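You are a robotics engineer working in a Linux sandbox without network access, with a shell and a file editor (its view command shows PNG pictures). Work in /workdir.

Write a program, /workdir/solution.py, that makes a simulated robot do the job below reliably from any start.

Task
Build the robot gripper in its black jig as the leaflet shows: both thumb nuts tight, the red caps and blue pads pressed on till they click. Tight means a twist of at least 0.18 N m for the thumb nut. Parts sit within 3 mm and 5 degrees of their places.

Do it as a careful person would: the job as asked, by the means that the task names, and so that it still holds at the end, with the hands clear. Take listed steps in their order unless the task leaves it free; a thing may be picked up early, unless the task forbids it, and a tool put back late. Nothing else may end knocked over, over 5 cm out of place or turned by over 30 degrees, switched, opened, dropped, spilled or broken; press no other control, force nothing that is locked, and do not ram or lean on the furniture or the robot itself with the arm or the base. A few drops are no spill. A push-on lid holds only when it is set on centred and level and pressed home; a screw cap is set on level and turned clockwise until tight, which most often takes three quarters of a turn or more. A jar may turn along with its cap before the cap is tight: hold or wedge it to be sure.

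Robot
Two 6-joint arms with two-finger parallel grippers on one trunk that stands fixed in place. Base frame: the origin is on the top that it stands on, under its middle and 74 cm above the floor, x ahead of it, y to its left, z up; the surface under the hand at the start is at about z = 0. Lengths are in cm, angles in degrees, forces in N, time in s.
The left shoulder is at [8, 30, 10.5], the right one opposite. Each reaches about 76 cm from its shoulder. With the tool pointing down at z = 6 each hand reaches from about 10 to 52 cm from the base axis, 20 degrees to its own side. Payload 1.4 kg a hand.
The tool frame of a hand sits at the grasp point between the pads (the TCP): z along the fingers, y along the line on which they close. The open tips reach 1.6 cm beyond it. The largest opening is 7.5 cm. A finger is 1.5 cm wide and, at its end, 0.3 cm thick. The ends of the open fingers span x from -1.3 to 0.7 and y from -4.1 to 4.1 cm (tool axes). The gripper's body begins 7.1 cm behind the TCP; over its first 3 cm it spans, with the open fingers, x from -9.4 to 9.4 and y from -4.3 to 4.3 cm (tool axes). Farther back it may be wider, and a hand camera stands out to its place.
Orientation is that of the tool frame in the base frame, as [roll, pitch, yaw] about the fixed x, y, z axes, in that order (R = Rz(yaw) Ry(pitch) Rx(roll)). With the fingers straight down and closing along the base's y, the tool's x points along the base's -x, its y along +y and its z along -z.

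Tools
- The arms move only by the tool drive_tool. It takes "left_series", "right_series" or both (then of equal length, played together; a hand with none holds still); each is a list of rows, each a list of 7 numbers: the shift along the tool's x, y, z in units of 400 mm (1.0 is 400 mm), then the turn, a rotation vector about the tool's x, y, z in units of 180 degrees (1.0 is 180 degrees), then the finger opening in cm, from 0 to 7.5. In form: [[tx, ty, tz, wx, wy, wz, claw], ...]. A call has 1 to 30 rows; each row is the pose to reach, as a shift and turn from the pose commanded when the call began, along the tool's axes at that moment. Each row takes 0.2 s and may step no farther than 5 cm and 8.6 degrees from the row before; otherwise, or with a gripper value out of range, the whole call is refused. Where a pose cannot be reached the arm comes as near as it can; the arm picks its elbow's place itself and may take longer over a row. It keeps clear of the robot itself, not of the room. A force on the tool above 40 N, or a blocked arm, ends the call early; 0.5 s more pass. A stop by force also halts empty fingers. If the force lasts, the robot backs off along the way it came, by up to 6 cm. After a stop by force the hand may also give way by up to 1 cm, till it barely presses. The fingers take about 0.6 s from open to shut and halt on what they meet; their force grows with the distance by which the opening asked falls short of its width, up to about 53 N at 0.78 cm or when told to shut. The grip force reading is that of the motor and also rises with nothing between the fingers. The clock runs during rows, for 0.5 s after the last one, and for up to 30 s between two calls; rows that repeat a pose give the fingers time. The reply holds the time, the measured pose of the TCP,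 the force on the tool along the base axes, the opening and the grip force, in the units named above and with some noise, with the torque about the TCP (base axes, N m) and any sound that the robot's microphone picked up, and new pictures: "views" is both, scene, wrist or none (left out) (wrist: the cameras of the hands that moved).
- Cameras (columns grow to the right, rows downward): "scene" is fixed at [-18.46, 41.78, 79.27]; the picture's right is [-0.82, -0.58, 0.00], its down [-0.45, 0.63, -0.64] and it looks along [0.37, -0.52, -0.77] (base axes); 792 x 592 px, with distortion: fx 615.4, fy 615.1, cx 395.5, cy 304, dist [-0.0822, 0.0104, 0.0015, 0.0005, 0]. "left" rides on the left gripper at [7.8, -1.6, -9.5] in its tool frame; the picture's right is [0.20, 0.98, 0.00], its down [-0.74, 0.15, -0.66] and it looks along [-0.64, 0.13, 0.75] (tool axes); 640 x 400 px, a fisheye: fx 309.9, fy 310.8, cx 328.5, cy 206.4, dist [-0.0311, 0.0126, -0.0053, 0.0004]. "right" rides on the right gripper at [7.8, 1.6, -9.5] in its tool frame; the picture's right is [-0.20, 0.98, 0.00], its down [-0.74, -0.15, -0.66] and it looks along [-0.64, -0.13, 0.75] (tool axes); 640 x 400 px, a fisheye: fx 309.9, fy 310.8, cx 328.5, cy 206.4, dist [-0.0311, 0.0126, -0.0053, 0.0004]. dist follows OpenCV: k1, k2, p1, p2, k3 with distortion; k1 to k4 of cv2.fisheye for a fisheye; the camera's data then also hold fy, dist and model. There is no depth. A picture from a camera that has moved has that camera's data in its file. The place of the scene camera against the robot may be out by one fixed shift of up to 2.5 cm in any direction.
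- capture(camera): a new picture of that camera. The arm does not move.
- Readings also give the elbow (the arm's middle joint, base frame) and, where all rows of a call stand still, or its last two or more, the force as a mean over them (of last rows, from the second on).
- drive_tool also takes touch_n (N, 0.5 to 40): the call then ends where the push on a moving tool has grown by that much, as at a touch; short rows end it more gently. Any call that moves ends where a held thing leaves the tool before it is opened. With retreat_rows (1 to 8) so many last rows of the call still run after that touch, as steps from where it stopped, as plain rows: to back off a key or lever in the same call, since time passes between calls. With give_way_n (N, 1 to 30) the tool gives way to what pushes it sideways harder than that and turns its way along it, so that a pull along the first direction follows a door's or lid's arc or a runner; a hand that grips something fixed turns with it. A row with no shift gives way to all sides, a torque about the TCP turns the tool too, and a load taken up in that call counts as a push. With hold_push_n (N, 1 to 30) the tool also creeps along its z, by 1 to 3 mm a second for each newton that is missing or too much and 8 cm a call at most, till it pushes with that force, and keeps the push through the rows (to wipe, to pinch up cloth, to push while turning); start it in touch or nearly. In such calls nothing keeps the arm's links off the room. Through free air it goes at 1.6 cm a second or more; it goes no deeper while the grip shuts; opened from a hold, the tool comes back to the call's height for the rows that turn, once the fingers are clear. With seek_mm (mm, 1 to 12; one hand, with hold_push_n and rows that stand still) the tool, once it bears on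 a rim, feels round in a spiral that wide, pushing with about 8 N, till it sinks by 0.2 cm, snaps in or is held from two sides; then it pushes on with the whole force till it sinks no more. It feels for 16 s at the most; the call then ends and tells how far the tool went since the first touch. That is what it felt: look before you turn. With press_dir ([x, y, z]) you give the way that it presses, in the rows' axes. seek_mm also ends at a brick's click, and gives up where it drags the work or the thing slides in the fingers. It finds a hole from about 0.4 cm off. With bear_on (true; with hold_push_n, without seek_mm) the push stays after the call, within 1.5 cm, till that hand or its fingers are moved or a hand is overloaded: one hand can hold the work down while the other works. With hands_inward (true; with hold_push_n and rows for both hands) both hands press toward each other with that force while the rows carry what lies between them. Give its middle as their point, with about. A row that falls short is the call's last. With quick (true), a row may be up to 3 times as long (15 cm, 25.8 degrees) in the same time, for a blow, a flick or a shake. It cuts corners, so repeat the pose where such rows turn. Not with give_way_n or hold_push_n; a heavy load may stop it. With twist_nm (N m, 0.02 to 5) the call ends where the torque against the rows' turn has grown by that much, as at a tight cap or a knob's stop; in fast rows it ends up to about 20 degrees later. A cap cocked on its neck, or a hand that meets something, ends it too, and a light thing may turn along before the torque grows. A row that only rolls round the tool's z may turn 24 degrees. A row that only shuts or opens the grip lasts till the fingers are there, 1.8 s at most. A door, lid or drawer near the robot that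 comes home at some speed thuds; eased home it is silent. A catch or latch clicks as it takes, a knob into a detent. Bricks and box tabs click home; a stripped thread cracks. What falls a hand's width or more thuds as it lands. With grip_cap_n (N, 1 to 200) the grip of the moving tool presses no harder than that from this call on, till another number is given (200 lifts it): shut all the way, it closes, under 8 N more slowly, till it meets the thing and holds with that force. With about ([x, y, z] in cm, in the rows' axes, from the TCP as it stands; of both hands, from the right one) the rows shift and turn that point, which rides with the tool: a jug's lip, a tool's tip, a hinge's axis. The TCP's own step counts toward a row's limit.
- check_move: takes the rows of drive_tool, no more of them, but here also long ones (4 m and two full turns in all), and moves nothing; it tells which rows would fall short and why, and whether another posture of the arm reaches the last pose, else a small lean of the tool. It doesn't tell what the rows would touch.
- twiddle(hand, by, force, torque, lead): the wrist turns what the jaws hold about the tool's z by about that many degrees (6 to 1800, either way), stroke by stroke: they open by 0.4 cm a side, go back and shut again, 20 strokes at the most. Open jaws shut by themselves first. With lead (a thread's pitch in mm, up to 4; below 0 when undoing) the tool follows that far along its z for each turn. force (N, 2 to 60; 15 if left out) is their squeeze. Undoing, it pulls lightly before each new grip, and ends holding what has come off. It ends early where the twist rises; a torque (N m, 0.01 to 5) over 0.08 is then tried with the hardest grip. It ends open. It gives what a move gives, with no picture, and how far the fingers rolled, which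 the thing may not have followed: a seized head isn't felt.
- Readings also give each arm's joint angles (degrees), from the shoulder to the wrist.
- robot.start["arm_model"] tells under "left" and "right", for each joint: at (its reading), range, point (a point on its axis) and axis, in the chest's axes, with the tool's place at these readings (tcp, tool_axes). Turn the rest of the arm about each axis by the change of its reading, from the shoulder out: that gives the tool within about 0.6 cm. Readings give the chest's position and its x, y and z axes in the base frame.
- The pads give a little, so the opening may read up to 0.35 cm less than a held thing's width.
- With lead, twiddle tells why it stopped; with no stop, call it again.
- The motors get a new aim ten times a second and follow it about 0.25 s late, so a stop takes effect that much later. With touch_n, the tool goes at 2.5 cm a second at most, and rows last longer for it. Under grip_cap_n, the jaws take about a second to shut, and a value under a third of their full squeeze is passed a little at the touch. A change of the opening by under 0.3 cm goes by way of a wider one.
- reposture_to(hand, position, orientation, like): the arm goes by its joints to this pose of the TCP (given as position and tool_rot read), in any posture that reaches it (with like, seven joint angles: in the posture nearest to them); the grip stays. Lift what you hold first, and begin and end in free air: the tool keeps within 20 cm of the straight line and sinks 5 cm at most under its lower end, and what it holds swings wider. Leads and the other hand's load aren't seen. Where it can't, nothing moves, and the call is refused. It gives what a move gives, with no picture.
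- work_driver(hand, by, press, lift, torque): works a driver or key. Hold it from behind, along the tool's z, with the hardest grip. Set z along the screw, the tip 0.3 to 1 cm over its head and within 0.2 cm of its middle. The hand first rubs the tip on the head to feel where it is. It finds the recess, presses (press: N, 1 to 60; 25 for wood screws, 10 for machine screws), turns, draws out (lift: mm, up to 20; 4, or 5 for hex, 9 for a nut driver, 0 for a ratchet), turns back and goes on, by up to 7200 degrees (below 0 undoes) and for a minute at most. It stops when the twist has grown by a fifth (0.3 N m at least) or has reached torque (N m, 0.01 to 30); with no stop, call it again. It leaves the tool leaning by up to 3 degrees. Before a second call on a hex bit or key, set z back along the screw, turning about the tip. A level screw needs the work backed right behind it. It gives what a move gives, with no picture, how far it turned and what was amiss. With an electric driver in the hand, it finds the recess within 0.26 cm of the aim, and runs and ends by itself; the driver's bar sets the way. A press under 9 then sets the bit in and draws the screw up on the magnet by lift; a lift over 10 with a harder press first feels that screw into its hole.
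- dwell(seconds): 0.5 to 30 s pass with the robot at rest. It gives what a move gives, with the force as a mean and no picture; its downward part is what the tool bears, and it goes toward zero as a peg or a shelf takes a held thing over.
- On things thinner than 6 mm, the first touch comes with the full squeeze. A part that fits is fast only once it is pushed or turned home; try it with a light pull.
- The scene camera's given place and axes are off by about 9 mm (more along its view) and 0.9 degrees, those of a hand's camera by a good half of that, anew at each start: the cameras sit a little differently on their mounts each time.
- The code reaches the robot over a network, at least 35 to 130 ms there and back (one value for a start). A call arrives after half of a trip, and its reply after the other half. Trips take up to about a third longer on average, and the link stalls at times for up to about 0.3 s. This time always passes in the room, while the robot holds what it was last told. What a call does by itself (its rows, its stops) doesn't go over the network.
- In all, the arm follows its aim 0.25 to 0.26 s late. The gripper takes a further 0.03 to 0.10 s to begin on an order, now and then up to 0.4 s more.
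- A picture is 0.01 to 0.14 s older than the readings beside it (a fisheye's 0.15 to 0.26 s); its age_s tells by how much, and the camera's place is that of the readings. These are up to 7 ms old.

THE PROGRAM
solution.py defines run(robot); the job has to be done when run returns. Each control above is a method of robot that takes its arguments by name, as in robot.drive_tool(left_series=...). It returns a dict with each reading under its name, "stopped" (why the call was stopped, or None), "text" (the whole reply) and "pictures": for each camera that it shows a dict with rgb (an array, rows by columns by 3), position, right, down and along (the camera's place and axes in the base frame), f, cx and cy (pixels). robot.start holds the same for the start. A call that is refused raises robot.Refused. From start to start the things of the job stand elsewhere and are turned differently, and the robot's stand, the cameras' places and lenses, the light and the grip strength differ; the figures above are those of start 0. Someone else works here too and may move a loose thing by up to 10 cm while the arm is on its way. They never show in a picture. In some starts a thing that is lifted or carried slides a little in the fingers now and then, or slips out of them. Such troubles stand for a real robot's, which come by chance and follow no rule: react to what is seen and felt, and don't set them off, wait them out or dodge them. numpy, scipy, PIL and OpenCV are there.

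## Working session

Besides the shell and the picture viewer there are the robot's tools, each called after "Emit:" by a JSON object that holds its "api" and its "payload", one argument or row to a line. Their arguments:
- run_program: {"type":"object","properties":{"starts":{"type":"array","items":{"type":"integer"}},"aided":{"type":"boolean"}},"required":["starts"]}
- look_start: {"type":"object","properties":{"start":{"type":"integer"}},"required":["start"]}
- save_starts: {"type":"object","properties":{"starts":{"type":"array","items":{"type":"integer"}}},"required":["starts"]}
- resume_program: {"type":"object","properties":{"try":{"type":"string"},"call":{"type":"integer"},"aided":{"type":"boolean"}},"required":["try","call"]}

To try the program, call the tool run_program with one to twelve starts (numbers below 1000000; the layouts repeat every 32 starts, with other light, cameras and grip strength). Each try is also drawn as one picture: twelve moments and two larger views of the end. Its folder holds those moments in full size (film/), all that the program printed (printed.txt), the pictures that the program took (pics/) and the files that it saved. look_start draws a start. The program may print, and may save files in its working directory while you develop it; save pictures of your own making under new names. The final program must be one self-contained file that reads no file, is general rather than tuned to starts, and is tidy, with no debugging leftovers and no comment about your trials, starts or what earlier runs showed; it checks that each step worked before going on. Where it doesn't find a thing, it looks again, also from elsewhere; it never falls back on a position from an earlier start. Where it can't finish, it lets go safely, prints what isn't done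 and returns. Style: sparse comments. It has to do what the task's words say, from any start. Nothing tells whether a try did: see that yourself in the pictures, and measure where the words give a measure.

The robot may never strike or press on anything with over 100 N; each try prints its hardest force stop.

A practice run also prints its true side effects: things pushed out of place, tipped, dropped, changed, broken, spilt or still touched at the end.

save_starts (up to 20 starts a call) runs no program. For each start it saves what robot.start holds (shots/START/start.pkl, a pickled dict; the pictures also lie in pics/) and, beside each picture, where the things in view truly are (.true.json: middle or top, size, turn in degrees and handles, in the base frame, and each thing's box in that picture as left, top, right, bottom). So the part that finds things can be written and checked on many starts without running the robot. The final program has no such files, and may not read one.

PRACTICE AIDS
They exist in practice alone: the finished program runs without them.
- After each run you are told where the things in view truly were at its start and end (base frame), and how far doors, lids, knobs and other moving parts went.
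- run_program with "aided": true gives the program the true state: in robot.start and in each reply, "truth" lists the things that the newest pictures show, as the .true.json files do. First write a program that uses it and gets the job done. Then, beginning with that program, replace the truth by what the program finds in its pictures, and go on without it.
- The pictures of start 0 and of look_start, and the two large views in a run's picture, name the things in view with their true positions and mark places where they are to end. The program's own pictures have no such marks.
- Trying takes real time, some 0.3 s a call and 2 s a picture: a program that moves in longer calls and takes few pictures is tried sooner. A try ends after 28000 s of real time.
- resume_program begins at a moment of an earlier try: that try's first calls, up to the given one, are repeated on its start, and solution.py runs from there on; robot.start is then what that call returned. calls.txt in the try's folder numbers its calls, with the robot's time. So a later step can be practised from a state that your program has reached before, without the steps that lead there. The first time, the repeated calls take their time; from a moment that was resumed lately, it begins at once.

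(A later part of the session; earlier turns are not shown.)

View /workdir/v/a.png

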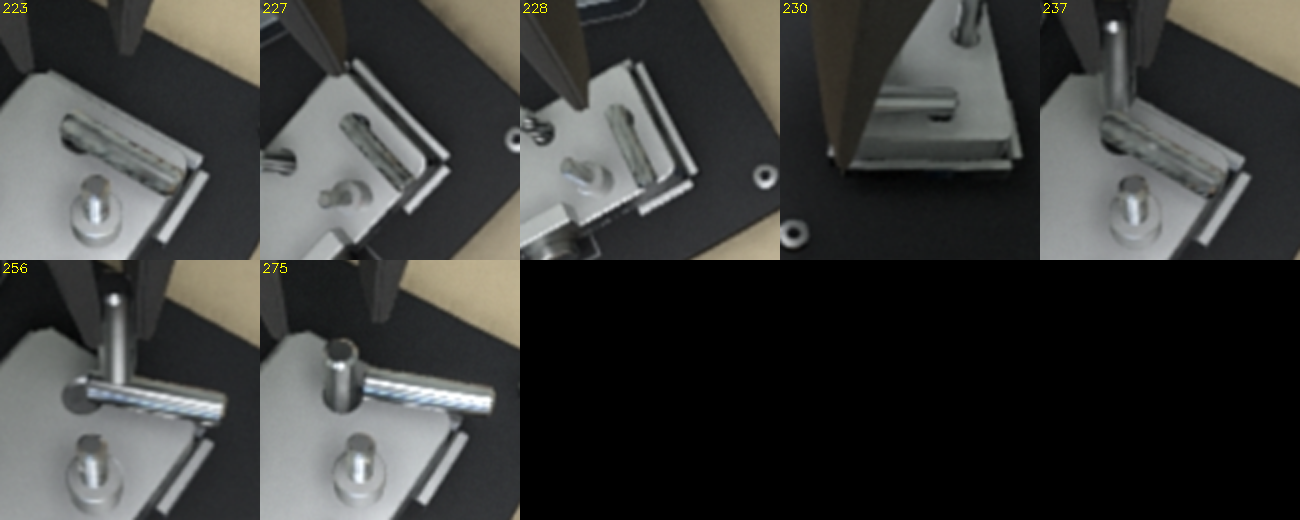

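```bash
cd /workdir && sed -n 1,95p src/c_edges.py; cat exp/e17.py; grep -n -B1 -A2 "DROP pin" runs/029*/dbg.txt | grep DROP | cut -c1-260
```

```text
# ---------------------------------------------------------------- shapes and their outlines

PAD = 64
ANY, DARK, BRIGHT, LINE = 0, 1, -1, 2   # what lies inside an edge; LINE is a thin bright mark


def arc(centre, r, a0=0.0, a1=360.0, n=20):
    return np.asarray(centre) + r * heading(np.linspace(a0, a1, n, endpoint=a1 - a0 < 360)).T


def rounded(x0, x1, y0, y1, r):
    corners = (x1 - r, y1 - r), (x0 + r, y1 - r), (x0 + r, y0 + r), (x1 - r, y0 + r)
    return np.vstack([arc(c, r, 90 * i, 90 * i + 90, 5 if r else 1) for i, c in enumerate(corners)])


def stadium(a, b, r):
    way = deg(np.arctan2(b[1] - a[1], b[0] - a[0]))
    return np.vstack([arc(b, r, way - 90, way + 90, 11), arc(a, r, way + 90, way + 270, 11)])


def lifted(outline, z):
    return np.c_[outline, np.full(len(outline), float(z))]


class Shape:
    """Convex solids and surface marks, with points sampled along their edges."""

    def __init__(self, step=0.2):
        self.step = step
        self.solids, self.corners, self.rows = [], [], []

    def edge(self, a, b, na, nb, kind, crease):
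        length = norm(b - a)
        n = max(1, int(length / self.step + 0.37))
        for t in (np.arange(n) + 0.5) / n:
            self.rows.append([*(a + t * (b - a)), *((b - a) / length), *na, *nb,
                              kind, crease, length / n / 0.2, len(self.solids)])

    def hull(self, points, kind=ANY, crease=True, drawn=True):
        hull = ConvexHull(points)
        p, normals = hull.points, hull.equations[:, :3]
        edges = {}
        for i, face in enumerate(hull.simplices):
            for k, j in enumerate(hull.neighbors[i]):
                if i < j and normals[i] @ normals[j] < 0.9999:
                    edges[tuple(sorted(np.delete(face, k)))] = normals[i], normals[j]
        for (a, b), (na, nb) in sorted(edges.items()) if drawn else ():
            self.edge(p[a], p[b], na, nb, kind, crease and na @ nb < 0.5)
        self.solids.append(np.unique(hull.equations.round(5), axis=0))
        self.corners.append(p[hull.vertices])
        return self

    def prism(self, outline, z0, z1, **how):
        return self.hull(np.vstack([lifted(outline, z0), lifted(outline, z1)]), **how)

    def post(self, centre, r, z0, z1, taper=0.0, **how):
        rings = [lifted(arc(centre, r), z0), lifted(arc(centre, r), z1 - taper)]
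        return self.hull(np.vstack(rings + [lifted(arc(centre, r - taper), z1)] * (taper > 0)), **how)

    def mark(self, outline, z, kind=ANY, closed=True, plane=np.eye(4)):
        p, up = apply(plane, lifted(outline, z)), plane[:3, 2]
        for a, b in zip(p, np.roll(p, -1, 0)) if closed else zip(p, p[1:]):
            self.edge(a, b, np.cross(b - a, up) / norm(b - a), up, kind, 2)
        return self

    def done(self):
        r = np.array(self.rows).reshape(-1, 16)
        keep = np.ones(len(r), bool)
        for i, planes in enumerate(self.solids):
            for a, b in ((r[:, 6:9], r[:, 9:12]), (r[:, 9:12], r[:, 6:9])):
                inside = ((r[:, :3] + 0.06 * a - 0.03 * b) @ planes[:, :3].T + planes[:, 3] < 0).all(1)
                keep &= ~inside | (r[:, 15] == i) | (r[:, 13] == 2)
        r = r[keep]
        self.p, self.t, self.na, self.nb = r[:, :3], r[:, 3:6], r[:, 6:9], r[:, 9:12]
        self.kind, self.crease, self.weight = r[:, 12], r[:, 13], r[:, 14]
        self.planes = np.vstack(self.solids)
        self.starts = np.cumsum([0] + [len(s) for s in self.solids[:-1]])
        self.points = np.vstack(self.corners)
        self.centre = (self.points.min(0) + self.points.max(0)) / 2
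        self.radius = norm(self.points - self.centre, axis=1).max()
        self.small = self.radius < 3
        return self

    def posed(self, T):
        s, R = Shape(self.step), T[:3, :3]
        s.rows = [[*apply(T, r[:3]), *R @ r[3:6], *R @ r[6:9], *R @ r[9:12], *r[12:]] for r in self.rows]
        s.solids, s.corners = [planes @ inv(T) for planes in self.solids], [apply(T, c) for c in self.corners]
        return s.done()

    def distance(self, points):
        """A lower bound of each point's distance from the shape; below zero inside it."""
        return np.maximum.reduceat(points @ self.planes[:, :3].T + self.planes[:, 3], self.starts, 1).min(1)

# whole job with slips set off by the harness
WANTED=["palm","left finger","right finger","rack","cover"]+["link"]*4+["nut","pad"]*2+["cap"]*4
_drive=Arm.drive
def drive(a,poses,opening=None,look=False,**how):
    plan=getattr(a.bench,'plan',None)
    if plan is not None and a.held and not how:
        if plan[0]>0: plan[0]-=1
        else:
            a.bench.plan=None; poses=list(poses); k=max(1,int(plan[1]*len(poses))); held=a.held
            _drive(a,poses[:k]); P=a.tool@held.pose; a.held=None
            _drive(a,(poses[k:k+2] or poses[-1:]*2),min(OPEN,a.width+1.5)); a.held=held
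            print("\n  DROP",held.kind,to_vec(P),a.robot.n,end=""); LOG["notes"].append((a.robot.n,"drop",(held.kind,P[:3,3],0,0,P)))
            _drive(a,[a.reading]*2,0)
    return _drive(a,poses,opening,look,**how)
Arm.drive=drive
class Dropper(Builder):
    def insert(s,arm,grasp,seat):
        k=arm.held.kind; n=len([t for t in s.bench.built if t.kind==k])
        if (k,n) in s.todo:
            s.todo.remove((k,n)); u=s.r2.random()
            s.bench.plan=[0,s.r2.uniform(.1,.9)] if u<.7 else [0,1] if u<.82 else [int(s.r2.integers(1,5)),1]
        try: return super().insert(arm,grasp,seat)
        finally: s.bench.plan=None
def body(robot):
    s=restore(robot,Dropper)
    if s is None:
        s=Dropper(robot);s.steps=leaflet_steps();s.get_ready(WANTED);r=s.r2=np.random.default_rng(int(abs(s.cal.stand[0,3])*1000))
        s.todo=[(k,int(r.integers(c))) for k,c in COUNTS.items() if r.random()<(.5 if c==1 or k=="link" else 1)]; checkpoint(s)
    try: s.build(s.steps)
    except Trouble as t: return "GAVE UP %s %s"%(s.steps[0],t)
    finally: s.stand_back()
    return "DONE"
def run(robot): harness(robot,body)
runs/029_start10/dbg.txt:14:  DROP pin [ -1.72  -4.11   2.39   0.23  -0.1  -15.11] 210
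runs/029_start12/dbg.txt:11:  DROP pin [-4.66 -5.24  4.03  0.58  0.06 45.11] 207
runs/029_start14/dbg.txt:11:  DROP pin [ 1.51 -4.13  3.13 -0.09  0.22 45.5 ] 160
runs/029_start2/dbg.txt:16:  DROP pin [ 10.03   2.15   7.22   0.1    0.23 172.13] 216
runs/029_start21/dbg.txt:19:  DROP pin [  7.99   1.11   7.04   0.6   -0.58 133.62] 266
runs/029_start3/dbg.txt:11:  DROP pin [ 11.32  -2.95   7.57   1.1   -0.19 111.87] 145
runs/029_start5/dbg.txt:8:  DROP pin [  1.58  -4.19   2.45  -0.09   0.47 150.25] 140
runs/029_start9/dbg.txt:14:  DROP pin [ 0.53 -4.03  7.51  0.71 -0.12 64.5 ] 254
```

```bash
cd /workdir && ls && wc -l src/* && cat mkfinal.sh && cat mk.sh && diff -r src src_bak10 && echo same
```

```text
ba.py
cal1.py
calls.py
dev.py
devsrc
dry.py
exp
fake.py
final.py
final_a.py
geom.py
geom_old.py
jigba.py
jigba2.py
jigba3.py
jigfit.pkl
jigobs.pkl
jigposes.pkl
jigs.pkl
kinfit.py
kinfit2.py
look.py
m_grip.py
m_jig.py
m_parts.py
mk.sh
mkfinal.sh
mm.py
mont.py
pics
prep.py
resume.txt
rp.py
runs
sf.py
shots
solution.py
src
src_bak1
src_bak10
src_bak2
src_bak3
src_bak4
src_bak5
src_bak6
src_bak7
src_bak8
src_bak9
start0
sub.py
summ.py
t1.py
t_13.py
t_29.py
t_29b.py
t_29c.py
t_30.py
t_31.py
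t_32.py
t_33.py
t_34.py
t_cls.py
t_comb.py
t_comb2.py
t_det.py
t_dev.py
t_dim.py
t_fake.py
t_far.py
t_fp.py
t_held.py
t_id.py
t_jig.py
t_l10.py
t_land.py
t_land2.py
t_lean.py
t_none.py
t_oor.py
t_oor2.py
t_orc.py
t_orc2.py
t_orc3.py
t_per.py
t_per2.py
t_per3.py
t_pin.py
t_plan.py
t_push.py
t_rough.py
t_route.py
t_s28.py
t_seat.py
t_see.py
t_sight.py
t_sph.py
t_stop.py
t_tip.py
t_tr.py
t_under.py
t_why.py
v
views.pkl
     5 src/0_head.txt
   123 src/a_geom.py
    63 src/b_cam.py
   253 src/c_edges.py
   131 src/d_models.py
   119 src/e_calib.py
   347 src/f_arms.py
   320 src/g_find.py
   149 src/h_scout.py
   158 src/i_grasp.py
   328 src/j_handle.py
   269 src/k_build.py
    11 src/z_run.py
  2276 total
#!/bin/bash
# the tidy single file
cat src/0_head.txt src/[a-z]_*.py | grep -v '#DBG$' > ${1:-solution.py}; python -c "import ast,sys;ast.parse(open('${1:-solution.py}').read())"
#!/bin/bash
# mk.sh exp/eN.py : dev build
cat src/[a-y]_*.py > geom.py; cat geom.py devsrc/log.py $1 > solution.py; python -c "import solution"
same
```

```bash
cd /workdir && ./mkfinal.sh && wc solution.py && cat src/0_head.txt src/a_geom.py src/b_cam.py src/c_edges.py
```

```text
  2254  14276 112937 solution.py
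"""Builds the gripper kit in its jig, in the leaflet's order.

Parts are found by fitting their outlines to the hand cameras' pictures. The arms are calibrated on
the jig, and every pick and every insertion is aimed anew from a close look.
"""
from contextlib import suppress
from functools import lru_cache
from itertools import product

import cv2
import numpy as np
from scipy import ndimage
from scipy.spatial import ConvexHull
from scipy.spatial.distance import cdist
from scipy.spatial.transform import Rotation

rad, deg, norm = np.radians, np.degrees, np.linalg.norm


# ---------------------------------------------------------------- poses (cm, degrees)

def shift(x=0.0, y=0.0, z=0.0):
    T = np.eye(4)
    T[:3, 3] = x, y, z
    return T


def turn(axis, angle):
    c, s = np.cos(rad(angle)), np.sin(rad(angle))
    i, j = (axis + 1) % 3, (axis + 2) % 3
    T = np.eye(4)
    T[i, i], T[i, j], T[j, i], T[j, j] = c, -s, s, c
    return T


def flat(x, y, yaw=0.0, z=0.0):
    return shift(x, y, z) @ turn(2, yaw)


def inv(T):
    out = np.eye(4)
    out[:3, :3] = T[:3, :3].T
    out[:3, 3] = -T[:3, :3].T @ T[:3, 3]
    return out


def apply(T, points):
    return np.asarray(points, float) @ T[:3, :3].T + T[:3, 3]


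def from_vec(v):
    T = np.eye(4)
    T[:3, :3] = cv2.Rodrigues(rad(np.asarray(v[3:6], float)))[0]
    T[:3, 3] = v[:3]
    return T


def to_vec(T):
    return np.r_[T[:3, 3], Rotation.from_matrix(T[:3, :3]).as_rotvec(degrees=True)]


def yaw_of(T):
    return deg(np.arctan2(T[1, 0], T[0, 0]))


def tilt_of(T):
    return deg(np.arccos(min(1.0, abs(T[2, 2]))))


def wrap(angle, period=360.0):
    return (angle + period / 2) % period - period / 2


def heading(angle):
    return np.array([np.cos(rad(angle)), np.sin(rad(angle))])


DOWN = turn(1, 180)


def tool_pose(p, yaw, pitch=0.0, roll=0.0):
    """Fingers down; the camera looks towards `yaw`, and `pitch` swings the fingers that way."""
    return shift(*p) @ turn(2, yaw) @ turn(0, roll) @ turn(1, -pitch) @ DOWN


# ---------------------------------------------------------------- arm kinematics

UPPER, FORE, WRIST, HAND = 26.4, (24.5, 6.0), 7.4, (4.4, 0.0, 16.63)


class Chain:
    """One arm's links. Joints: azimuth, shoulder, elbow, wrist pitch, wrist lean, roll."""

    def __init__(self, side):
        self.base = np.array([6.0, 30.0 * side, 10.5])
        swing = sorted((148.0 * side, -173.0 * side))
        self.low = np.array([swing[0], -88, 2, -88, -88, -118.0])
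        self.high = np.array([swing[1], 118, 175, 88, 88, 118.0])

    def frames(self, q):
        f1 = shift(*self.base) @ turn(2, q[0])
        f2 = f1 @ shift(2) @ turn(1, q[1])
        f3 = f2 @ shift(z=UPPER) @ turn(1, q[2] - 90)
        f4 = f3 @ shift(FORE[0], 0, FORE[1]) @ turn(1, q[3] - 90)
        f5 = f4 @ shift(z=-WRIST) @ turn(0, q[4])
        f6 = f5 @ turn(2, q[5])
        return np.array([f1, f2, f3, f4, f5, f6, f6 @ DOWN @ shift(*HAND)])

    def fk(self, q):
        return self.frames(q)[-1]

    def ik(self, T):
        p = T[:3, 3] - T[:3, :3] @ HAND - self.base
        azimuth = deg(np.arctan2(p[1], p[0]))
        R = turn(2, -azimuth) @ T @ DOWN
        pitch = np.arctan2(R[0, 2], R[2, 2])
        lean, roll = -np.arcsin(np.clip(R[1, 2], -1, 1)), np.arctan2(R[1, 0], R[1, 1])
        r, z = np.hypot(p[0], p[1]) - 2 + WRIST * np.sin(pitch), p[2] + WRIST * np.cos(pitch)
        fore, d = np.hypot(*FORE), np.hypot(r, z)
        if not 5 < d < UPPER + fore:
            return None
        shoulder = np.arctan2(r, z) - np.arccos((UPPER ** 2 + d * d - fore ** 2) / (2 * UPPER * d))
        elbow = np.pi - np.arccos((UPPER ** 2 + fore ** 2 - d * d) / (2 * UPPER * fore)) + np.arctan2(FORE[1], FORE[0])
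        return np.r_[azimuth, deg([shoulder, elbow, pitch + np.pi - shoulder - elbow, lean, roll])]

    def slack(self, q):
        """Degrees left to the nearest joint limit or to a stretched elbow."""
        return -90.0 if q is None else min((q - self.low).min(), (self.high - q).min(), q[2] - 26)


# ---------------------------------------------------------------- cameras

class Lens:
    def __init__(self, picture):
        self.f = np.array([picture["f"], picture["fy"]])
        self.c = np.array([picture["cx"], picture["cy"]])
        self.k = np.asarray(picture["dist"], float)
        self.fisheye = picture["model"] == "fisheye"
        self.size = picture["rgb"].shape[1::-1]

    def project(self, p):
        x, y, z = p[..., 0], p[..., 1], p[..., 2]
        k = self.k
        if self.fisheye:
            r = np.hypot(x, y) + 1e-9
            t = np.minimum(np.arctan2(r, z), 1.6)
            s = t * t
            g = t * (1 + s * (k[0] + s * (k[1] + s * (k[2] + s * k[3])))) / r
            return np.stack([x * g, y * g], -1) * self.f + self.c
        z = np.maximum(z, 1e-3)
        x, y = x / z, y / z
        s = np.minimum(x * x + y * y, 1.5)
        g = 1 + s * (k[0] + s * (k[1] + s * k[4]))
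        return np.stack([x * g + 2 * k[2] * x * y + k[3] * (s + 2 * x * x),
                         y * g + 2 * k[3] * x * y + k[2] * (s + 2 * y * y)], -1) * self.f + self.c

    def shows(self, uv, margin=4):
        ok = (uv > margin).all(-1) & (uv < np.array(self.size) - 1 - margin).all(-1)
        return ok & (norm(uv - self.c, axis=-1) < 312 - margin) if self.fisheye else ok

    def rays(self, pixels):
        pixels = np.asarray(pixels, float)
        K = np.array([[self.f[0], 0, self.c[0]], [0, self.f[1], self.c[1]], [0, 0, 1]])
        undo = cv2.fisheye.undistortPoints if self.fisheye else cv2.undistortPoints
        xy = undo(pixels.reshape(-1, 1, 2), K, self.k).reshape(pixels.shape)
        d = np.concatenate([xy, np.ones_like(xy[..., :1])], -1)
        return d / norm(d, axis=-1, keepdims=True)


def camera_pose(position, right, along):
    T = shift(*position)
    T[:3, :3] = Rotation.from_matrix(np.array([right, np.cross(along, right), along], float).T).as_matrix()
    return T


def camera_mount(side):
    return camera_pose((7.8, -1.6 * side, -9.4), (0.2028 * side, 0.9792, 0), (-0.6433, 0.1333 * side, 0.7539))


def read_pose(reply, hand):
    T = shift(*reply[hand + "_position"])
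    T[:3, :3] = Rotation.from_euler("xyz", reply[hand + "_tool_rot"], degrees=True).as_matrix()
    return T


def sample(image, pixels):
    p = pixels.reshape(-1, 2).astype(np.float32)
    n = len(p)
    p = np.vstack([p, np.zeros((-n % 512, 2), np.float32)]).reshape(-1, 512, 2)
    out = cv2.remap(image, p, None, cv2.INTER_LINEAR, borderMode=cv2.BORDER_REPLICATE)
    return out.reshape(-1, *image.shape[2:])[:n].reshape(pixels.shape[:-1] + image.shape[2:])


# ---------------------------------------------------------------- shapes and their outlines

PAD = 64
ANY, DARK, BRIGHT, LINE = 0, 1, -1, 2   # what lies inside an edge; LINE is a thin bright mark


def arc(centre, r, a0=0.0, a1=360.0, n=20):
    return np.asarray(centre) + r * heading(np.linspace(a0, a1, n, endpoint=a1 - a0 < 360)).T


def rounded(x0, x1, y0, y1, r):
    corners = (x1 - r, y1 - r), (x0 + r, y1 - r), (x0 + r, y0 + r), (x1 - r, y0 + r)
    return np.vstack([arc(c, r, 90 * i, 90 * i + 90, 5 if r else 1) for i, c in enumerate(corners)])


def stadium(a, b, r):
    way = deg(np.arctan2(b[1] - a[1], b[0] - a[0]))
    return np.vstack([arc(b, r, way - 90, way + 90, 11), arc(a, r, way + 90, way + 270, 11)])


def lifted(outline, z):
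    return np.c_[outline, np.full(len(outline), float(z))]


class Shape:
    """Convex solids and surface marks, with points sampled along their edges."""

    def __init__(self, step=0.2):
        self.step = step
        self.solids, self.corners, self.rows = [], [], []

    def edge(self, a, b, na, nb, kind, crease):
        length = norm(b - a)
        n = max(1, int(length / self.step + 0.37))
        for t in (np.arange(n) + 0.5) / n:
            self.rows.append([*(a + t * (b - a)), *((b - a) / length), *na, *nb,
                              kind, crease, length / n / 0.2, len(self.solids)])

    def hull(self, points, kind=ANY, crease=True, drawn=True):
        hull = ConvexHull(points)
        p, normals = hull.points, hull.equations[:, :3]
        edges = {}
        for i, face in enumerate(hull.simplices):
            for k, j in enumerate(hull.neighbors[i]):
                if i < j and normals[i] @ normals[j] < 0.9999:
                    edges[tuple(sorted(np.delete(face, k)))] = normals[i], normals[j]
        for (a, b), (na, nb) in sorted(edges.items()) if drawn else ():
            self.edge(p[a], p[b], na, nb, kind, crease and na @ nb < 0.5)
        self.solids.append(np.unique(hull.equations.round(5), axis=0))
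        self.corners.append(p[hull.vertices])
        return self

    def prism(self, outline, z0, z1, **how):
        return self.hull(np.vstack([lifted(outline, z0), lifted(outline, z1)]), **how)

    def post(self, centre, r, z0, z1, taper=0.0, **how):
        rings = [lifted(arc(centre, r), z0), lifted(arc(centre, r), z1 - taper)]
        return self.hull(np.vstack(rings + [lifted(arc(centre, r - taper), z1)] * (taper > 0)), **how)

    def mark(self, outline, z, kind=ANY, closed=True, plane=np.eye(4)):
        p, up = apply(plane, lifted(outline, z)), plane[:3, 2]
        for a, b in zip(p, np.roll(p, -1, 0)) if closed else zip(p, p[1:]):
            self.edge(a, b, np.cross(b - a, up) / norm(b - a), up, kind, 2)
        return self

    def done(self):
        r = np.array(self.rows).reshape(-1, 16)
        keep = np.ones(len(r), bool)
        for i, planes in enumerate(self.solids):
            for a, b in ((r[:, 6:9], r[:, 9:12]), (r[:, 9:12], r[:, 6:9])):
                inside = ((r[:, :3] + 0.06 * a - 0.03 * b) @ planes[:, :3].T + planes[:, 3] < 0).all(1)
                keep &= ~inside | (r[:, 15] == i) | (r[:, 13] == 2)
        r = r[keep]
        self.p, self.t, self.na, self.nb = r[:, :3], r[:, 3:6], r[:, 6:9], r[:, 9:12]
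        self.kind, self.crease, self.weight = r[:, 12], r[:, 13], r[:, 14]
        self.planes = np.vstack(self.solids)
        self.starts = np.cumsum([0] + [len(s) for s in self.solids[:-1]])
        self.points = np.vstack(self.corners)
        self.centre = (self.points.min(0) + self.points.max(0)) / 2
        self.radius = norm(self.points - self.centre, axis=1).max()
        self.small = self.radius < 3
        return self

    def posed(self, T):
        s, R = Shape(self.step), T[:3, :3]
        s.rows = [[*apply(T, r[:3]), *R @ r[3:6], *R @ r[6:9], *R @ r[9:12], *r[12:]] for r in self.rows]
        s.solids, s.corners = [planes @ inv(T) for planes in self.solids], [apply(T, c) for c in self.corners]
        return s.done()

    def distance(self, points):
        """A lower bound of each point's distance from the shape; below zero inside it."""
        return np.maximum.reduceat(points @ self.planes[:, :3].T + self.planes[:, 3], self.starts, 1).min(1)

    def hides(self, eye, points, grow=-0.02):
        """Which of the points this shape hides from the eye (both in its own frame)."""
        at_eye = self.planes[:, :3] @ eye + self.planes[:, 3] - grow
        at_point = points @ self.planes[:, :3].T + self.planes[:, 3] - grow
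        cross = at_eye / (at_eye - at_point + 1e-12)
        enter = np.where(at_eye > 0, np.where(at_point > 0, 2.0, cross), 0.0)
        leave = np.where((at_eye <= 0) & (at_point > 0), cross, 1.0)
        return (np.maximum.reduceat(enter, self.starts, 1) < np.minimum.reduceat(leave, self.starts, 1)).any(1)


class Picture:
    def __init__(self, picture):
        self.rgb = picture["rgb"]
        self.lens = Lens(picture)
        self.given = camera_pose(picture["position"], picture["right"], picture["along"])
        mix = np.array([[0.33, 0.45, 0.22], [0.9, -0.9, 0.0], [0.45, 0.45, -0.9]], np.float32)
        self.colour = cv2.transform(cv2.GaussianBlur(self.rgb.astype(np.float32), (0, 0), 0.6), mix)
        self.maps = None

    def edge_maps(self):
        """How much of an edge each pixel lies on or beside, for twelve directions."""
        if self.maps is None:
            scale = np.sqrt(self.colour[..., :1] / 100 + 0.2) * 8
            gx, gy = (cv2.Sobel(self.colour, -1, *d) / scale for d in ((1, 0), (0, 1)))
            xx, xy, yy = (cv2.GaussianBlur((a * b).sum(2), (0, 0), 0.8) for a, b in ((gx, gx), (gx, gy), (gy, gy)))
            strength = np.maximum(((xx - yy) ** 2 + 4 * xy ** 2) ** 0.25 - 1.5, 0)
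            strength /= strength + 4
            double = np.arctan2(2 * xy, xx - yy)
            self.maps = np.zeros((12, strength.shape[0] + 2 * PAD, strength.shape[1] + 2 * PAD), np.float32)
            for k in range(12):
                m = strength * np.maximum(np.cos(double - np.float32(k * np.pi / 6)), 0) ** 2
                self.maps[k, PAD:-PAD, PAD:-PAD] = cv2.GaussianBlur(cv2.dilate(m, np.ones((2, 2))), (0, 0), 1.0)
        return self.maps


class Trace:
    """The edges of a shape that a picture should show, and the picture's edges near them.

    `pose` and the poses of the `blockers` (shape, pose, margin) are in the camera's frame.
    """

    def __init__(self, picture, shape, pose, blockers=(), every=1):
        self.picture = picture
        eye = inv(pose)[:3, 3]
        sight = eye - shape.p
        fa, fb = (shape.na * sight).sum(1), (shape.nb * sight).sum(1)
        rim = (fa * fb < 0) & (shape.crease < 2)
        drawn = rim | (shape.crease == 1) & (fa > 0) & (fb > 0) | (shape.crease == 2) & (fb > 0)
        i = np.flatnonzero(drawn)[::every]
        self.whole = shape.weight[i].sum()
        i = i[picture.lens.shows(picture.lens.project(apply(pose, shape.p[i])))]
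        i = i[~shape.hides(eye, shape.p[i])]
        for other, place, margin in blockers:
            back = inv(place)
            i = i[~other.hides(back[:3, 3], apply(back @ pose, shape.p[i]), margin)]
        self.index, self.p, self.weight, self.rim = i, shape.p[i], shape.weight[i], rim[i]
        mark = shape.crease[i] == 2
        self.kind = np.where(self.rim | mark, shape.kind[i], ANY)
        self.uv = self.pixels(pose)
        along = picture.lens.project(apply(pose, self.p + 0.01 * shape.t[i])) - self.uv
        self.along = along / (norm(along, axis=1, keepdims=True) + 1e-9)
        self.normal = self.along[:, ::-1] * (1, -1)
        out = shape.na[i] + shape.nb[i] * ~mark[:, None]
        out = picture.lens.project(apply(pose, self.p + 0.01 * out)) - self.uv
        self.normal *= np.where((out * self.normal).sum(1) < 0, -1, 1)[:, None]
        self.ways = np.round(np.arctan2(self.normal[:, 1], self.normal[:, 0]) * 12 / np.pi).astype(int) % 12
        self.weight = self.weight * np.clip(norm(along, axis=1) * 100 * norm(sight[i], axis=1)
                                            / picture.lens.f[0], 0, 1)

    def pixels(self, pose):
        return self.picture.lens.project(apply(pose, self.p))

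    def slide(self, reach):
        """The shift in the picture that lays the outline best on edges, and its score."""
        maps = self.picture.edge_maps()
        total = np.zeros((2 * reach + 1, 2 * reach + 1), np.float32)
        for k, (u, v), w in zip(self.ways, np.round(self.uv + 0.5).astype(int) + PAD, self.weight.astype(np.float32)):
            total += w * maps[k, v - reach:v + reach + 1, u - reach:u + reach + 1]
        v, u = np.unravel_index(total.argmax(), total.shape)
        return np.array([u - reach, v - reach], float), total[v, u] / (self.weight.sum() + 1)

    def scores(self, uv):
        """How well the outline lies on edges for each set of pixels."""
        u, v = np.moveaxis(np.clip(np.round(uv + 0.5), -PAD, self.picture.lens.size).astype(int) + PAD, -1, 0)
        return self.picture.edge_maps()[self.ways, v, u] @ self.weight / (self.weight.sum() + 1)

    def profile(self, reach):
        """Edge strength at whole pixels along each normal."""
        s = np.arange(-reach - 2, reach + 3)
        at = self.uv[:, None] + s[:, None] * self.normal[:, None]
        c = sum(sample(self.picture.colour, at + k * self.along[:, None]) for k in (-1.2, 0, 1.2)) / 3
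        slope = (c[:, 3:-1] - c[:, 1:-3]) / 2
        light = c[..., 0]
        ridge = light[:, 2:-2] - np.maximum(light[:, :-4], light[:, 4:]) / 2 - (light[:, :-4] + light[:, 4:]) / 4
        kind = self.kind[:, None]
        strength = np.where(kind == ANY, norm(slope, axis=2), np.where(kind == LINE, ridge, slope[..., 0] * kind))
        return strength, np.sqrt(light[:, 2:-2] / 100 + 0.2)

    def search(self, reach):
        strength, scale = self.profile(reach + 1)
        a, b, c = strength[:, :-2], strength[:, 1:-1], strength[:, 2:]
        peak = np.where((b > a) & (b >= c), b / scale[:, 1:-1], 0)
        place = np.arange(-reach, reach + 1) + 0.5 * (a - c) / np.minimum(a - 2 * b + c, -1e-6)
        best = np.argsort(-peak, axis=1)[:, :4]
        self.offsets = np.clip(np.take_along_axis(place, best, 1), -reach - 1, reach + 1)
        peak = np.maximum(np.take_along_axis(peak, best, 1) - 1.5, 0)
        self.strengths = peak / (peak + 5) * np.sqrt(peak / (peak[:, :1] + 1e-6))
        return self

    def moved(self, pose):
        return ((self.pixels(pose) - self.uv) * self.normal).sum(1)

    def match(self, moved, spread):
        """Each point's distance to its likely edge, and how likely that edge is."""
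        gap = self.offsets - moved[:, None]
        like = self.strengths * np.exp(-0.5 * (gap / spread) ** 2)
        total = like.sum(1)
        return (like * gap).sum(1) / (total + 1e-9), total / (total + 0.15)

    def support(self, pose):
        """The share of the outline in view that lies on an edge of the picture."""
        return float(self.weight @ self.match(self.moved(pose), 0.8)[1] / (self.weight.sum() + 1e-9))


class Fit:
    """A shape's pose in a camera's frame, refined on the picture's edges.

    `prior` and `info` are inverse covariances of a small move in the shape's own frame.
    """

    def __init__(self, picture, shape, pose, prior, blockers=(), reaches=(6, 3), mean=None):
        mean = pose if mean is None else mean
        steps = np.diag([0.01, 0.01, 0.01, 0.1, 0.1, 0.1])
        self.info, self.support, self.seen, self.pose = np.zeros((6, 6)), 0.0, 0.0, pose
        for reach in reaches:
            trace = Trace(picture, shape, pose, blockers)
            self.whole = trace.whole + 1e-9
            if len(trace.p) < 6:
                return
            trace.search(reach)
            J = np.stack([trace.moved(pose @ from_vec(d)) / d.sum() for d in steps], 1)
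            for spread in np.geomspace(reach / 2, max(0.7, reach / 6), 6):
                gap, trust = trace.match(trace.moved(pose), spread)
                w = trace.weight * trust * 0.5 / max(1.0, spread)
                self.info = J.T @ (J * w[:, None])
                pull = J.T @ (w * gap) - prior @ to_vec(inv(mean) @ pose)
                pose = pose @ from_vec(np.linalg.solve(self.info + prior, pull))
        self.pose, self.support, self.seen = pose, trace.support(pose), trace.weight.sum()


def sure(*sigmas):
    return np.diag(1 / np.square(np.array(sigmas, float)))


def panned(picture, pose, uv, step):
    """The pose after a turn about the camera that moves pixel uv by step."""
    a, b = picture.lens.rays([uv, uv + step])
    return from_vec(np.r_[0, 0, 0, deg(np.cross(a, b))]) @ pose
```

```bash
cd /workdir && cat src/d_models.py src/e_calib.py
```

```text
# ---------------------------------------------------------------- the kit

PALM_Y, KNUCKLE, POSTS = -5.66, (3.735, 1.69), ((0.0, 0.0), (3.105, -1.2))
HOLES, STUD, PEGS = ((1.6, 1.505), (4.705, 0.305)), (2.92, -1.385), ((1.553, -0.6), (0.0, 2.78))
PITCH, BLADE_Y = 3.6, 6.04


def both(points):
    return [(m * x, y) for x, y in points for m in (1, -1)]


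def jig_shape():
    s = Shape(0.3).prism(rounded(-9.477, 9.477, -10.722, 10.722, 0.66), -0.83, 0, kind=DARK, crease=False)
    for m in (1, -1):
        s.mark(rounded(m * 3.734 - 0.851, m * 3.734 + 0.851, 2.52, 9.4, 0.31), 0, LINE)
        s.mark(stadium((m * 3.738, 1.682), (m * 6.846, 0.495), 0.947), 0, LINE)
        bar = (5.921, 0.35), (5.986, 0.6), (6.28, 0.6)
        s.hull([(m * x, PALM_Y + y, z) for y in (-2.55, 2.55) for x, z in bar], BRIGHT, False)
        for k in (1, -1):
            bar = (2.594, 0.35), (2.765, 0.6), (2.973, 0.6)
            s.hull([(m * x, PALM_Y + k * y, z) for x in (3.61, 5.865) for y, z in bar], BRIGHT, False)
            s.mark(arc((m * 8.322, k * 9.57), 0.458, n=12), 0.27, BRIGHT)
    for peg in both(np.add(PEGS, KNUCKLE)):
        s.mark(arc(peg, 0.29, n=10), 0.605, BRIGHT)
    s.mark(np.array([(-1.2, -8.3), (-1.2, -9.043), (1.2, -9.043), (1.2, -8.3)]), 0, LINE, False)
    return s.done()


def palm_shape():
    outline = rounded(-5.785, 5.785, -2.487, 2.487, 0.49)
    s = Shape().prism(outline, 0, 1.39, drawn=False).mark(outline, 1.39)
    s.prism(rounded(-1.56, 1.56, -2.49, -1.755, 0), 1.39, 2.38)
    s.prism(rounded(-0.9, 0.9, -3.3, -2.49, 0), 0.1, 2.0, drawn=False)
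    for hole in both(HOLES):
        s.mark(arc(hole, 0.497), 1.39)
    for stud in both([STUD]):
        s.post(stud, 0.61, 1.39, 2.43).post(stud, 0.296, 2.43, 4.0)
    return s.done()


def finger_shape(m):
    posts = np.multiply(POSTS, (m, 1))
    s = Shape().prism(stadium(*posts, 0.895), 0.03, 1.34).prism(rounded(-0.8, 0.8, 0, 4.28, 0), 0.03, 1.34)
    s.prism(rounded(-0.8, 0.8, 4.28, 7.6, 0), 0.03, 0.55).prism(rounded(-0.24, 0.24, 5.03, 7.05, 0), 0.55, 1.84)
    for post, peg in zip(posts, np.multiply(PEGS, (m, 1))):
        s.post(post, 0.393, 1.34, 3.27, 0.08).mark(arc(peg, 0.352), 1.34)
    return s.done()


def cover_shape():
    s = Shape().prism(rounded(-5.78, 5.78, -2.485, 2.485, 0.51), 0.05, 0.76, crease=False)
    for hole, r in zip(both([*HOLES, STUD]), (0.46, 0.46, 0.46, 0.46, 0.365, 0.365)):
        s.mark(arc(hole, r), 0.76)
    return s.done()


def link_shape():
    s = Shape().prism(stadium((0, -3.115), (0, 3.115), 0.777), 0.08, 0.9, crease=False)
    return s.mark(arc((0, 3.112), 0.465), 0.9).mark(arc((0, -3.112), 0.465), 0.9).done()


def rack_shape():
    outline = rounded(-6.99, 6.99, -1.795, 1.795, 0.48)
    s = Shape().prism(outline, 0, 1.6, drawn=False).mark(outline, 1.6)
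    for k in range(4):
        s.mark(arc(((k - 1.5) * PITCH, 0), 0.555), 1.6)
    return s.done()


def leaflet_shape(half=21.0):
    s = Shape(1.0).hull([(x, y, z) for x in (-half, half) for y, z in ((0, 0), (15, 26), (20, 0))], drawn=False)
    s.prism(rounded(-half, half, -1, 0, 0), 0, 0.8, drawn=False)
    face = turn(0, 60)
    s.mark(rounded(-half, half, 0, 30, 0), 0.05, plane=face)
    s.mark(rounded(10.78, 19.56, 1.54, 11.6, 0), 0.05, DARK, plane=face)
    for left in (-19.6, 18.8), (-9.5, 17.5), (0.5, 17.6), (10.6, 17.7), (-19.6, 4.3), (-9.5, 4.1), (0.5, 5.7):
        s.mark(np.add(left, [(0, 0), (5.9, -1.85), (9, 2.8), (3.1, 4.65)]), 0.05, DARK, plane=face)
    return s.done()


@lru_cache(None)
def jaw_shape(opening):
    s = Shape()
    rings = ((0.6, -0.6), (0, 0.27), 1.31), ((0.6, -2.91), (0.07, 0.755), -1.35), ((0.63, -6.75), (0.35, 2.46), -5.5)
    for m in (1, -1):
        tip, neck, root = ([(x, m * (opening / 2 + y), z) for x in xs for y in ys] for xs, ys, z in rings)
        s.hull(tip + neck, DARK, False).hull(neck + root, DARK, False)
    half = max(4.4, opening / 2 + 3)
    return s.prism(rounded(-11, 0.9, -half, half, 0), -10, -5.3, drawn=False).done()


SHAPES = {
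    "jig": jig_shape(), "palm": palm_shape(), "right finger": finger_shape(1), "left finger": finger_shape(-1),
    "cover": cover_shape(), "link": link_shape(), "rack": rack_shape(), "leaflet": leaflet_shape(),
    "pin": Shape().post((0, 0), 0.385, 0, 3.28, 0.08).mark(arc((0, 0), 0.32, n=14), 3.28).done(),
    "pad": Shape().prism(rounded(-0.752, 0.752, -1.502, 1.502, 0.19), 0.03, 1.92, crease=False)
                  .mark(rounded(-0.26, 0.26, -1.01, 1.01, 0), 0, plane=DOWN).done(),
    "cap": Shape().post((0, 0), 0.73, 0.03, 1.32, 0.1, crease=False).mark(arc((0, 0), 0.46), 0, plane=DOWN).done(),
    "nut": Shape().post((0, 0), 1.26, 0.56, 1.48, crease=False).post((0, 0), 0.7, 0, 0.56, drawn=False)
                  .mark(arc((0, 0), 0.33), 1.48).mark(arc((0, 0), 0.33), 0, plane=DOWN)
                  .mark(arc((0, 0), 0.73), 0, plane=DOWN).done(),
}

# Other ways in which a dropped part comes to rest: its turns about z and then y, the height of its middle,
# and how far the hand must tip it back for it to come to rest nearer upright.
TUMBLES = {"upturned nut": (0, 180, 0.76, 80), "lying nut": (0, 90, 1.26, 75), "leaning nut": (0, 45, 1.02, 45),
           "upturned pad": (0, 180, 1.03, 70), "lying pad": (0, 90, 0.75, 70),
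           "upturned cap": (0, 180, 0.7, 77), "lying cap": (0, 90, 0.75, 70),
           "lying left finger": (0, 90, 0.87, 60), "lying right finger": (180, 90, 0.87, 60),
           "lying palm": (-90, 90, 2.487, 65), "lying pin": (0, 90, 0.4, 88)}
PART = {**{kind: kind for kind in SHAPES}, **{kind: kind.split(" ", 1)[1] for kind in TUMBLES}}


def rest_pose(kind):
    if kind not in TUMBLES:
        return np.eye(4)
    yaw, angle, height, _ = TUMBLES[kind]
    return shift(z=height) @ turn(1, angle) @ turn(2, yaw) @ shift(z=-SHAPES[PART[kind]].centre[2])


def tipped(kind):
    """The kind that a tumbled part becomes when tipped back, and its pose in that one's frame as it is let go."""
    result = kind.replace("upturned", "lying") if "upturned" in kind else PART[kind]
    pose, short = rest_pose(result) @ inv(rest_pose(kind)), min(TUMBLES[kind][1], 90) - TUMBLES[kind][3]
    pose = pose @ shift(*SHAPES[kind].centre) @ turn(1, short) @ shift(*-SHAPES[kind].centre)
    return result, shift(z=-apply(pose, SHAPES[kind].points)[:, 2].min()) @ pose


SHAPES.update({kind: SHAPES[PART[kind]].posed(rest_pose(kind)) for kind in TUMBLES})


# ---------------------------------------------------------------- calibration

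JIG = shift(z=0.8)
MASSES = ((1, (0, 0, 13), 1.0), (2, (12, 0, 6), 0.9), (3, (2, 0, -5), 0.4), (5, (0, 0, -5), 1.05))
AXES = 2, 1, 1, 1, 0, 2


def twists(frames, axes, T):
    """How a turn of one degree about each of these axes moves T, in T's own frame."""
    a = np.array([f[:3, k] for f, k in zip(frames, axes)])
    arm = T[:3, 3] - np.array([f[:3, 3] for f in frames])
    return np.c_[rad(np.cross(a, arm)) @ T[:3, :3], a @ T[:3, :3]].T


def carried(A, B):
    """Turns a small move of frame A into the move of B, which rides on it (each in its own frame)."""
    return np.c_[np.r_[B[:3, :3].T @ A[:3, :3], np.zeros((3, 3))], twists([A] * 3, range(3), B)]


class Calibration:
    """Finds where the robot stands in the jig's frame, and for each arm what its readings leave out.

    An arm has 6 joint offsets, 3 sags, 6 plays, 6 numbers for its camera's mount and 5 for its foot.
    """

    MEAN = np.r_[np.zeros(6), 0.0, 0.0, 0.5, -0.1, [-0.04] * 5, np.zeros(11)]
    SIGMA = np.r_[2.5, 2, 2, 4, 3, 3, 0.3, 0.3, 0.5, [0.05] * 6, 0.6, 0.6, 0.6, 1, 1, 1, 0.5, 0.5, 0.5, 0.7, 0.7]
    LOOSE = np.array([0.07, 0.05, 0.05, 0.1, 0.1, 0.1])

    def __init__(self):
        self.chains = Chain(1), Chain(-1)
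        self.mean = np.r_[self.MEAN, self.MEAN, 0, 0, 0]
        self.prior = sure(*self.SIGMA, *self.SIGMA, 3, 3, 5)
        self.cov, self.sights = np.linalg.inv(self.prior), []
        self.adopt(self.mean.copy())

    def own(self, i):
        return self.x[26 * i:26 * i + 26]

    def adopt(self, x):
        self.x, self.stand = x, flat(*x[-3:])
        self.mounts = [camera_mount(1 - 2 * i) @ from_vec(self.own(i)[15:21]) for i in (0, 1)]
        bases = [shift(*chain.base[:2]) for chain in self.chains]
        self.feet = [self.stand @ b @ from_vec(np.r_[self.own(i)[21:], 0]) @ inv(b) for i, b in enumerate(bases)]

    def expect_jig(self, pose):
        """Start from this place of the jig in the robot's base frame."""
        stand = inv(flat(*pose[:2, 3], yaw_of(pose)))
        self.mean[-3:] = *stand[:2, 3], yaw_of(stand)
        self.adopt(np.r_[self.x[:-3], self.mean[-3:]])

    def terms(self, i, q, lash):
        frames = self.chains[i].frames(q)
        sag = np.zeros((6, 3))
        for link, centre, mass in MASSES:
            for j in range(1, min(link, 3) + 1):
                lever = (apply(frames[link], centre) - frames[j][:3, 3]) @ frames[0][:3, 0]
                sag[j, j - 1] += 0.0981 * mass * lever
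        return np.c_[np.eye(6), sag, np.diag(lash)]

    def error(self, i, q, lash):
        return self.terms(i, q, lash) @ self.own(i)[:15]

    def tool(self, i, q, lash):
        return self.feet[i] @ self.chains[i].fk(q + self.error(i, q, lash))

    def joints_for(self, i, tool, lash=np.zeros(6)):
        """The joint readings at which the tool truly has this pose."""
        true = self.chains[i].ik(inv(self.feet[i]) @ tool)
        return None if true is None else true - self.error(i, true - self.own(i)[:6], lash)

    def jacobians(self, i, q, terms, seen):
        """Where a thing seen from the camera lies, and how joints and parameters move it."""
        frames = self.feet[i] @ self.chains[i].frames(q + terms @ self.own(i)[:15])
        camera = frames[-1] @ self.mounts[i]
        place = camera @ seen
        by_joint = twists(frames[:6], AXES, place)
        by_foot = carried(self.feet[i] @ shift(*self.chains[i].base[:2]), place)[:, :5]
        J = np.zeros((6, len(self.x)))
        J[:, 26 * i:26 * i + 26] = np.c_[by_joint @ terms, carried(camera, place), by_foot]
        J[:, -3:] = carried(shift(*self.stand[:3, 3]), place)[:, [0, 1, 5]]
        return place, (by_joint * self.LOOSE ** 2) @ by_joint.T, J

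    def doubt(self, i, q, lash, seen):
        """Covariance of a thing's place in the camera's frame, as the arm's model gives it."""
        _, loose, J = self.jacobians(i, q, self.terms(i, q, lash), seen)
        return J @ self.cov @ J.T + loose + 1e-4 * np.eye(6)

    def learn(self, what, i, q, lash, fit):
        """`what` was seen: the jig, the hand's own jaws, or a thing lying on the table."""
        cov = np.linalg.inv(fit.info + 1e-3 * np.eye(6)) + np.diag([4e-4] * 3 + [4e-3] * 3)
        self.sights.append((what, i, q, self.terms(i, q, lash), fit.pose, cov))
        for _ in range(2 if len(self.sights) < 8 else 1):
            H = self.improve()
        if len(self.sights) >= 36:
            self.prior, self.mean, self.sights = H, self.x.copy(), []

    def improve(self):
        H, g = self.prior.copy(), self.prior @ (self.mean - self.x)
        for what, i, q, terms, seen, cov in self.sights:
            place, loose, J = self.jacobians(i, q, terms, seen)
            rows = slice(0, 6)
            if what == "jaws":
                J *= np.isin(np.arange(len(self.x)) - 26 * i, range(15, 21))
                gap = to_vec(inv(self.mounts[i] @ seen))
            elif what == "jig":
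                cov, gap = cov + loose, to_vec(inv(place) @ JIG)
            else:
                rows = slice(2, 5)
                cov, gap = 2 * cov + loose, to_vec(inv(place) @ flat(*place[:2, 3], yaw_of(place)))
            J, gap, cov = J[rows], gap[rows], cov[rows, rows]
            W = np.linalg.inv(cov) / (1 + gap @ np.linalg.solve(cov + J @ self.cov @ J.T, gap) / 25)
            H += J.T @ W @ J
            g += J.T @ W @ gap
        self.cov = np.linalg.inv(H)
        self.adopt(self.x + self.cov @ g)
        return H
```

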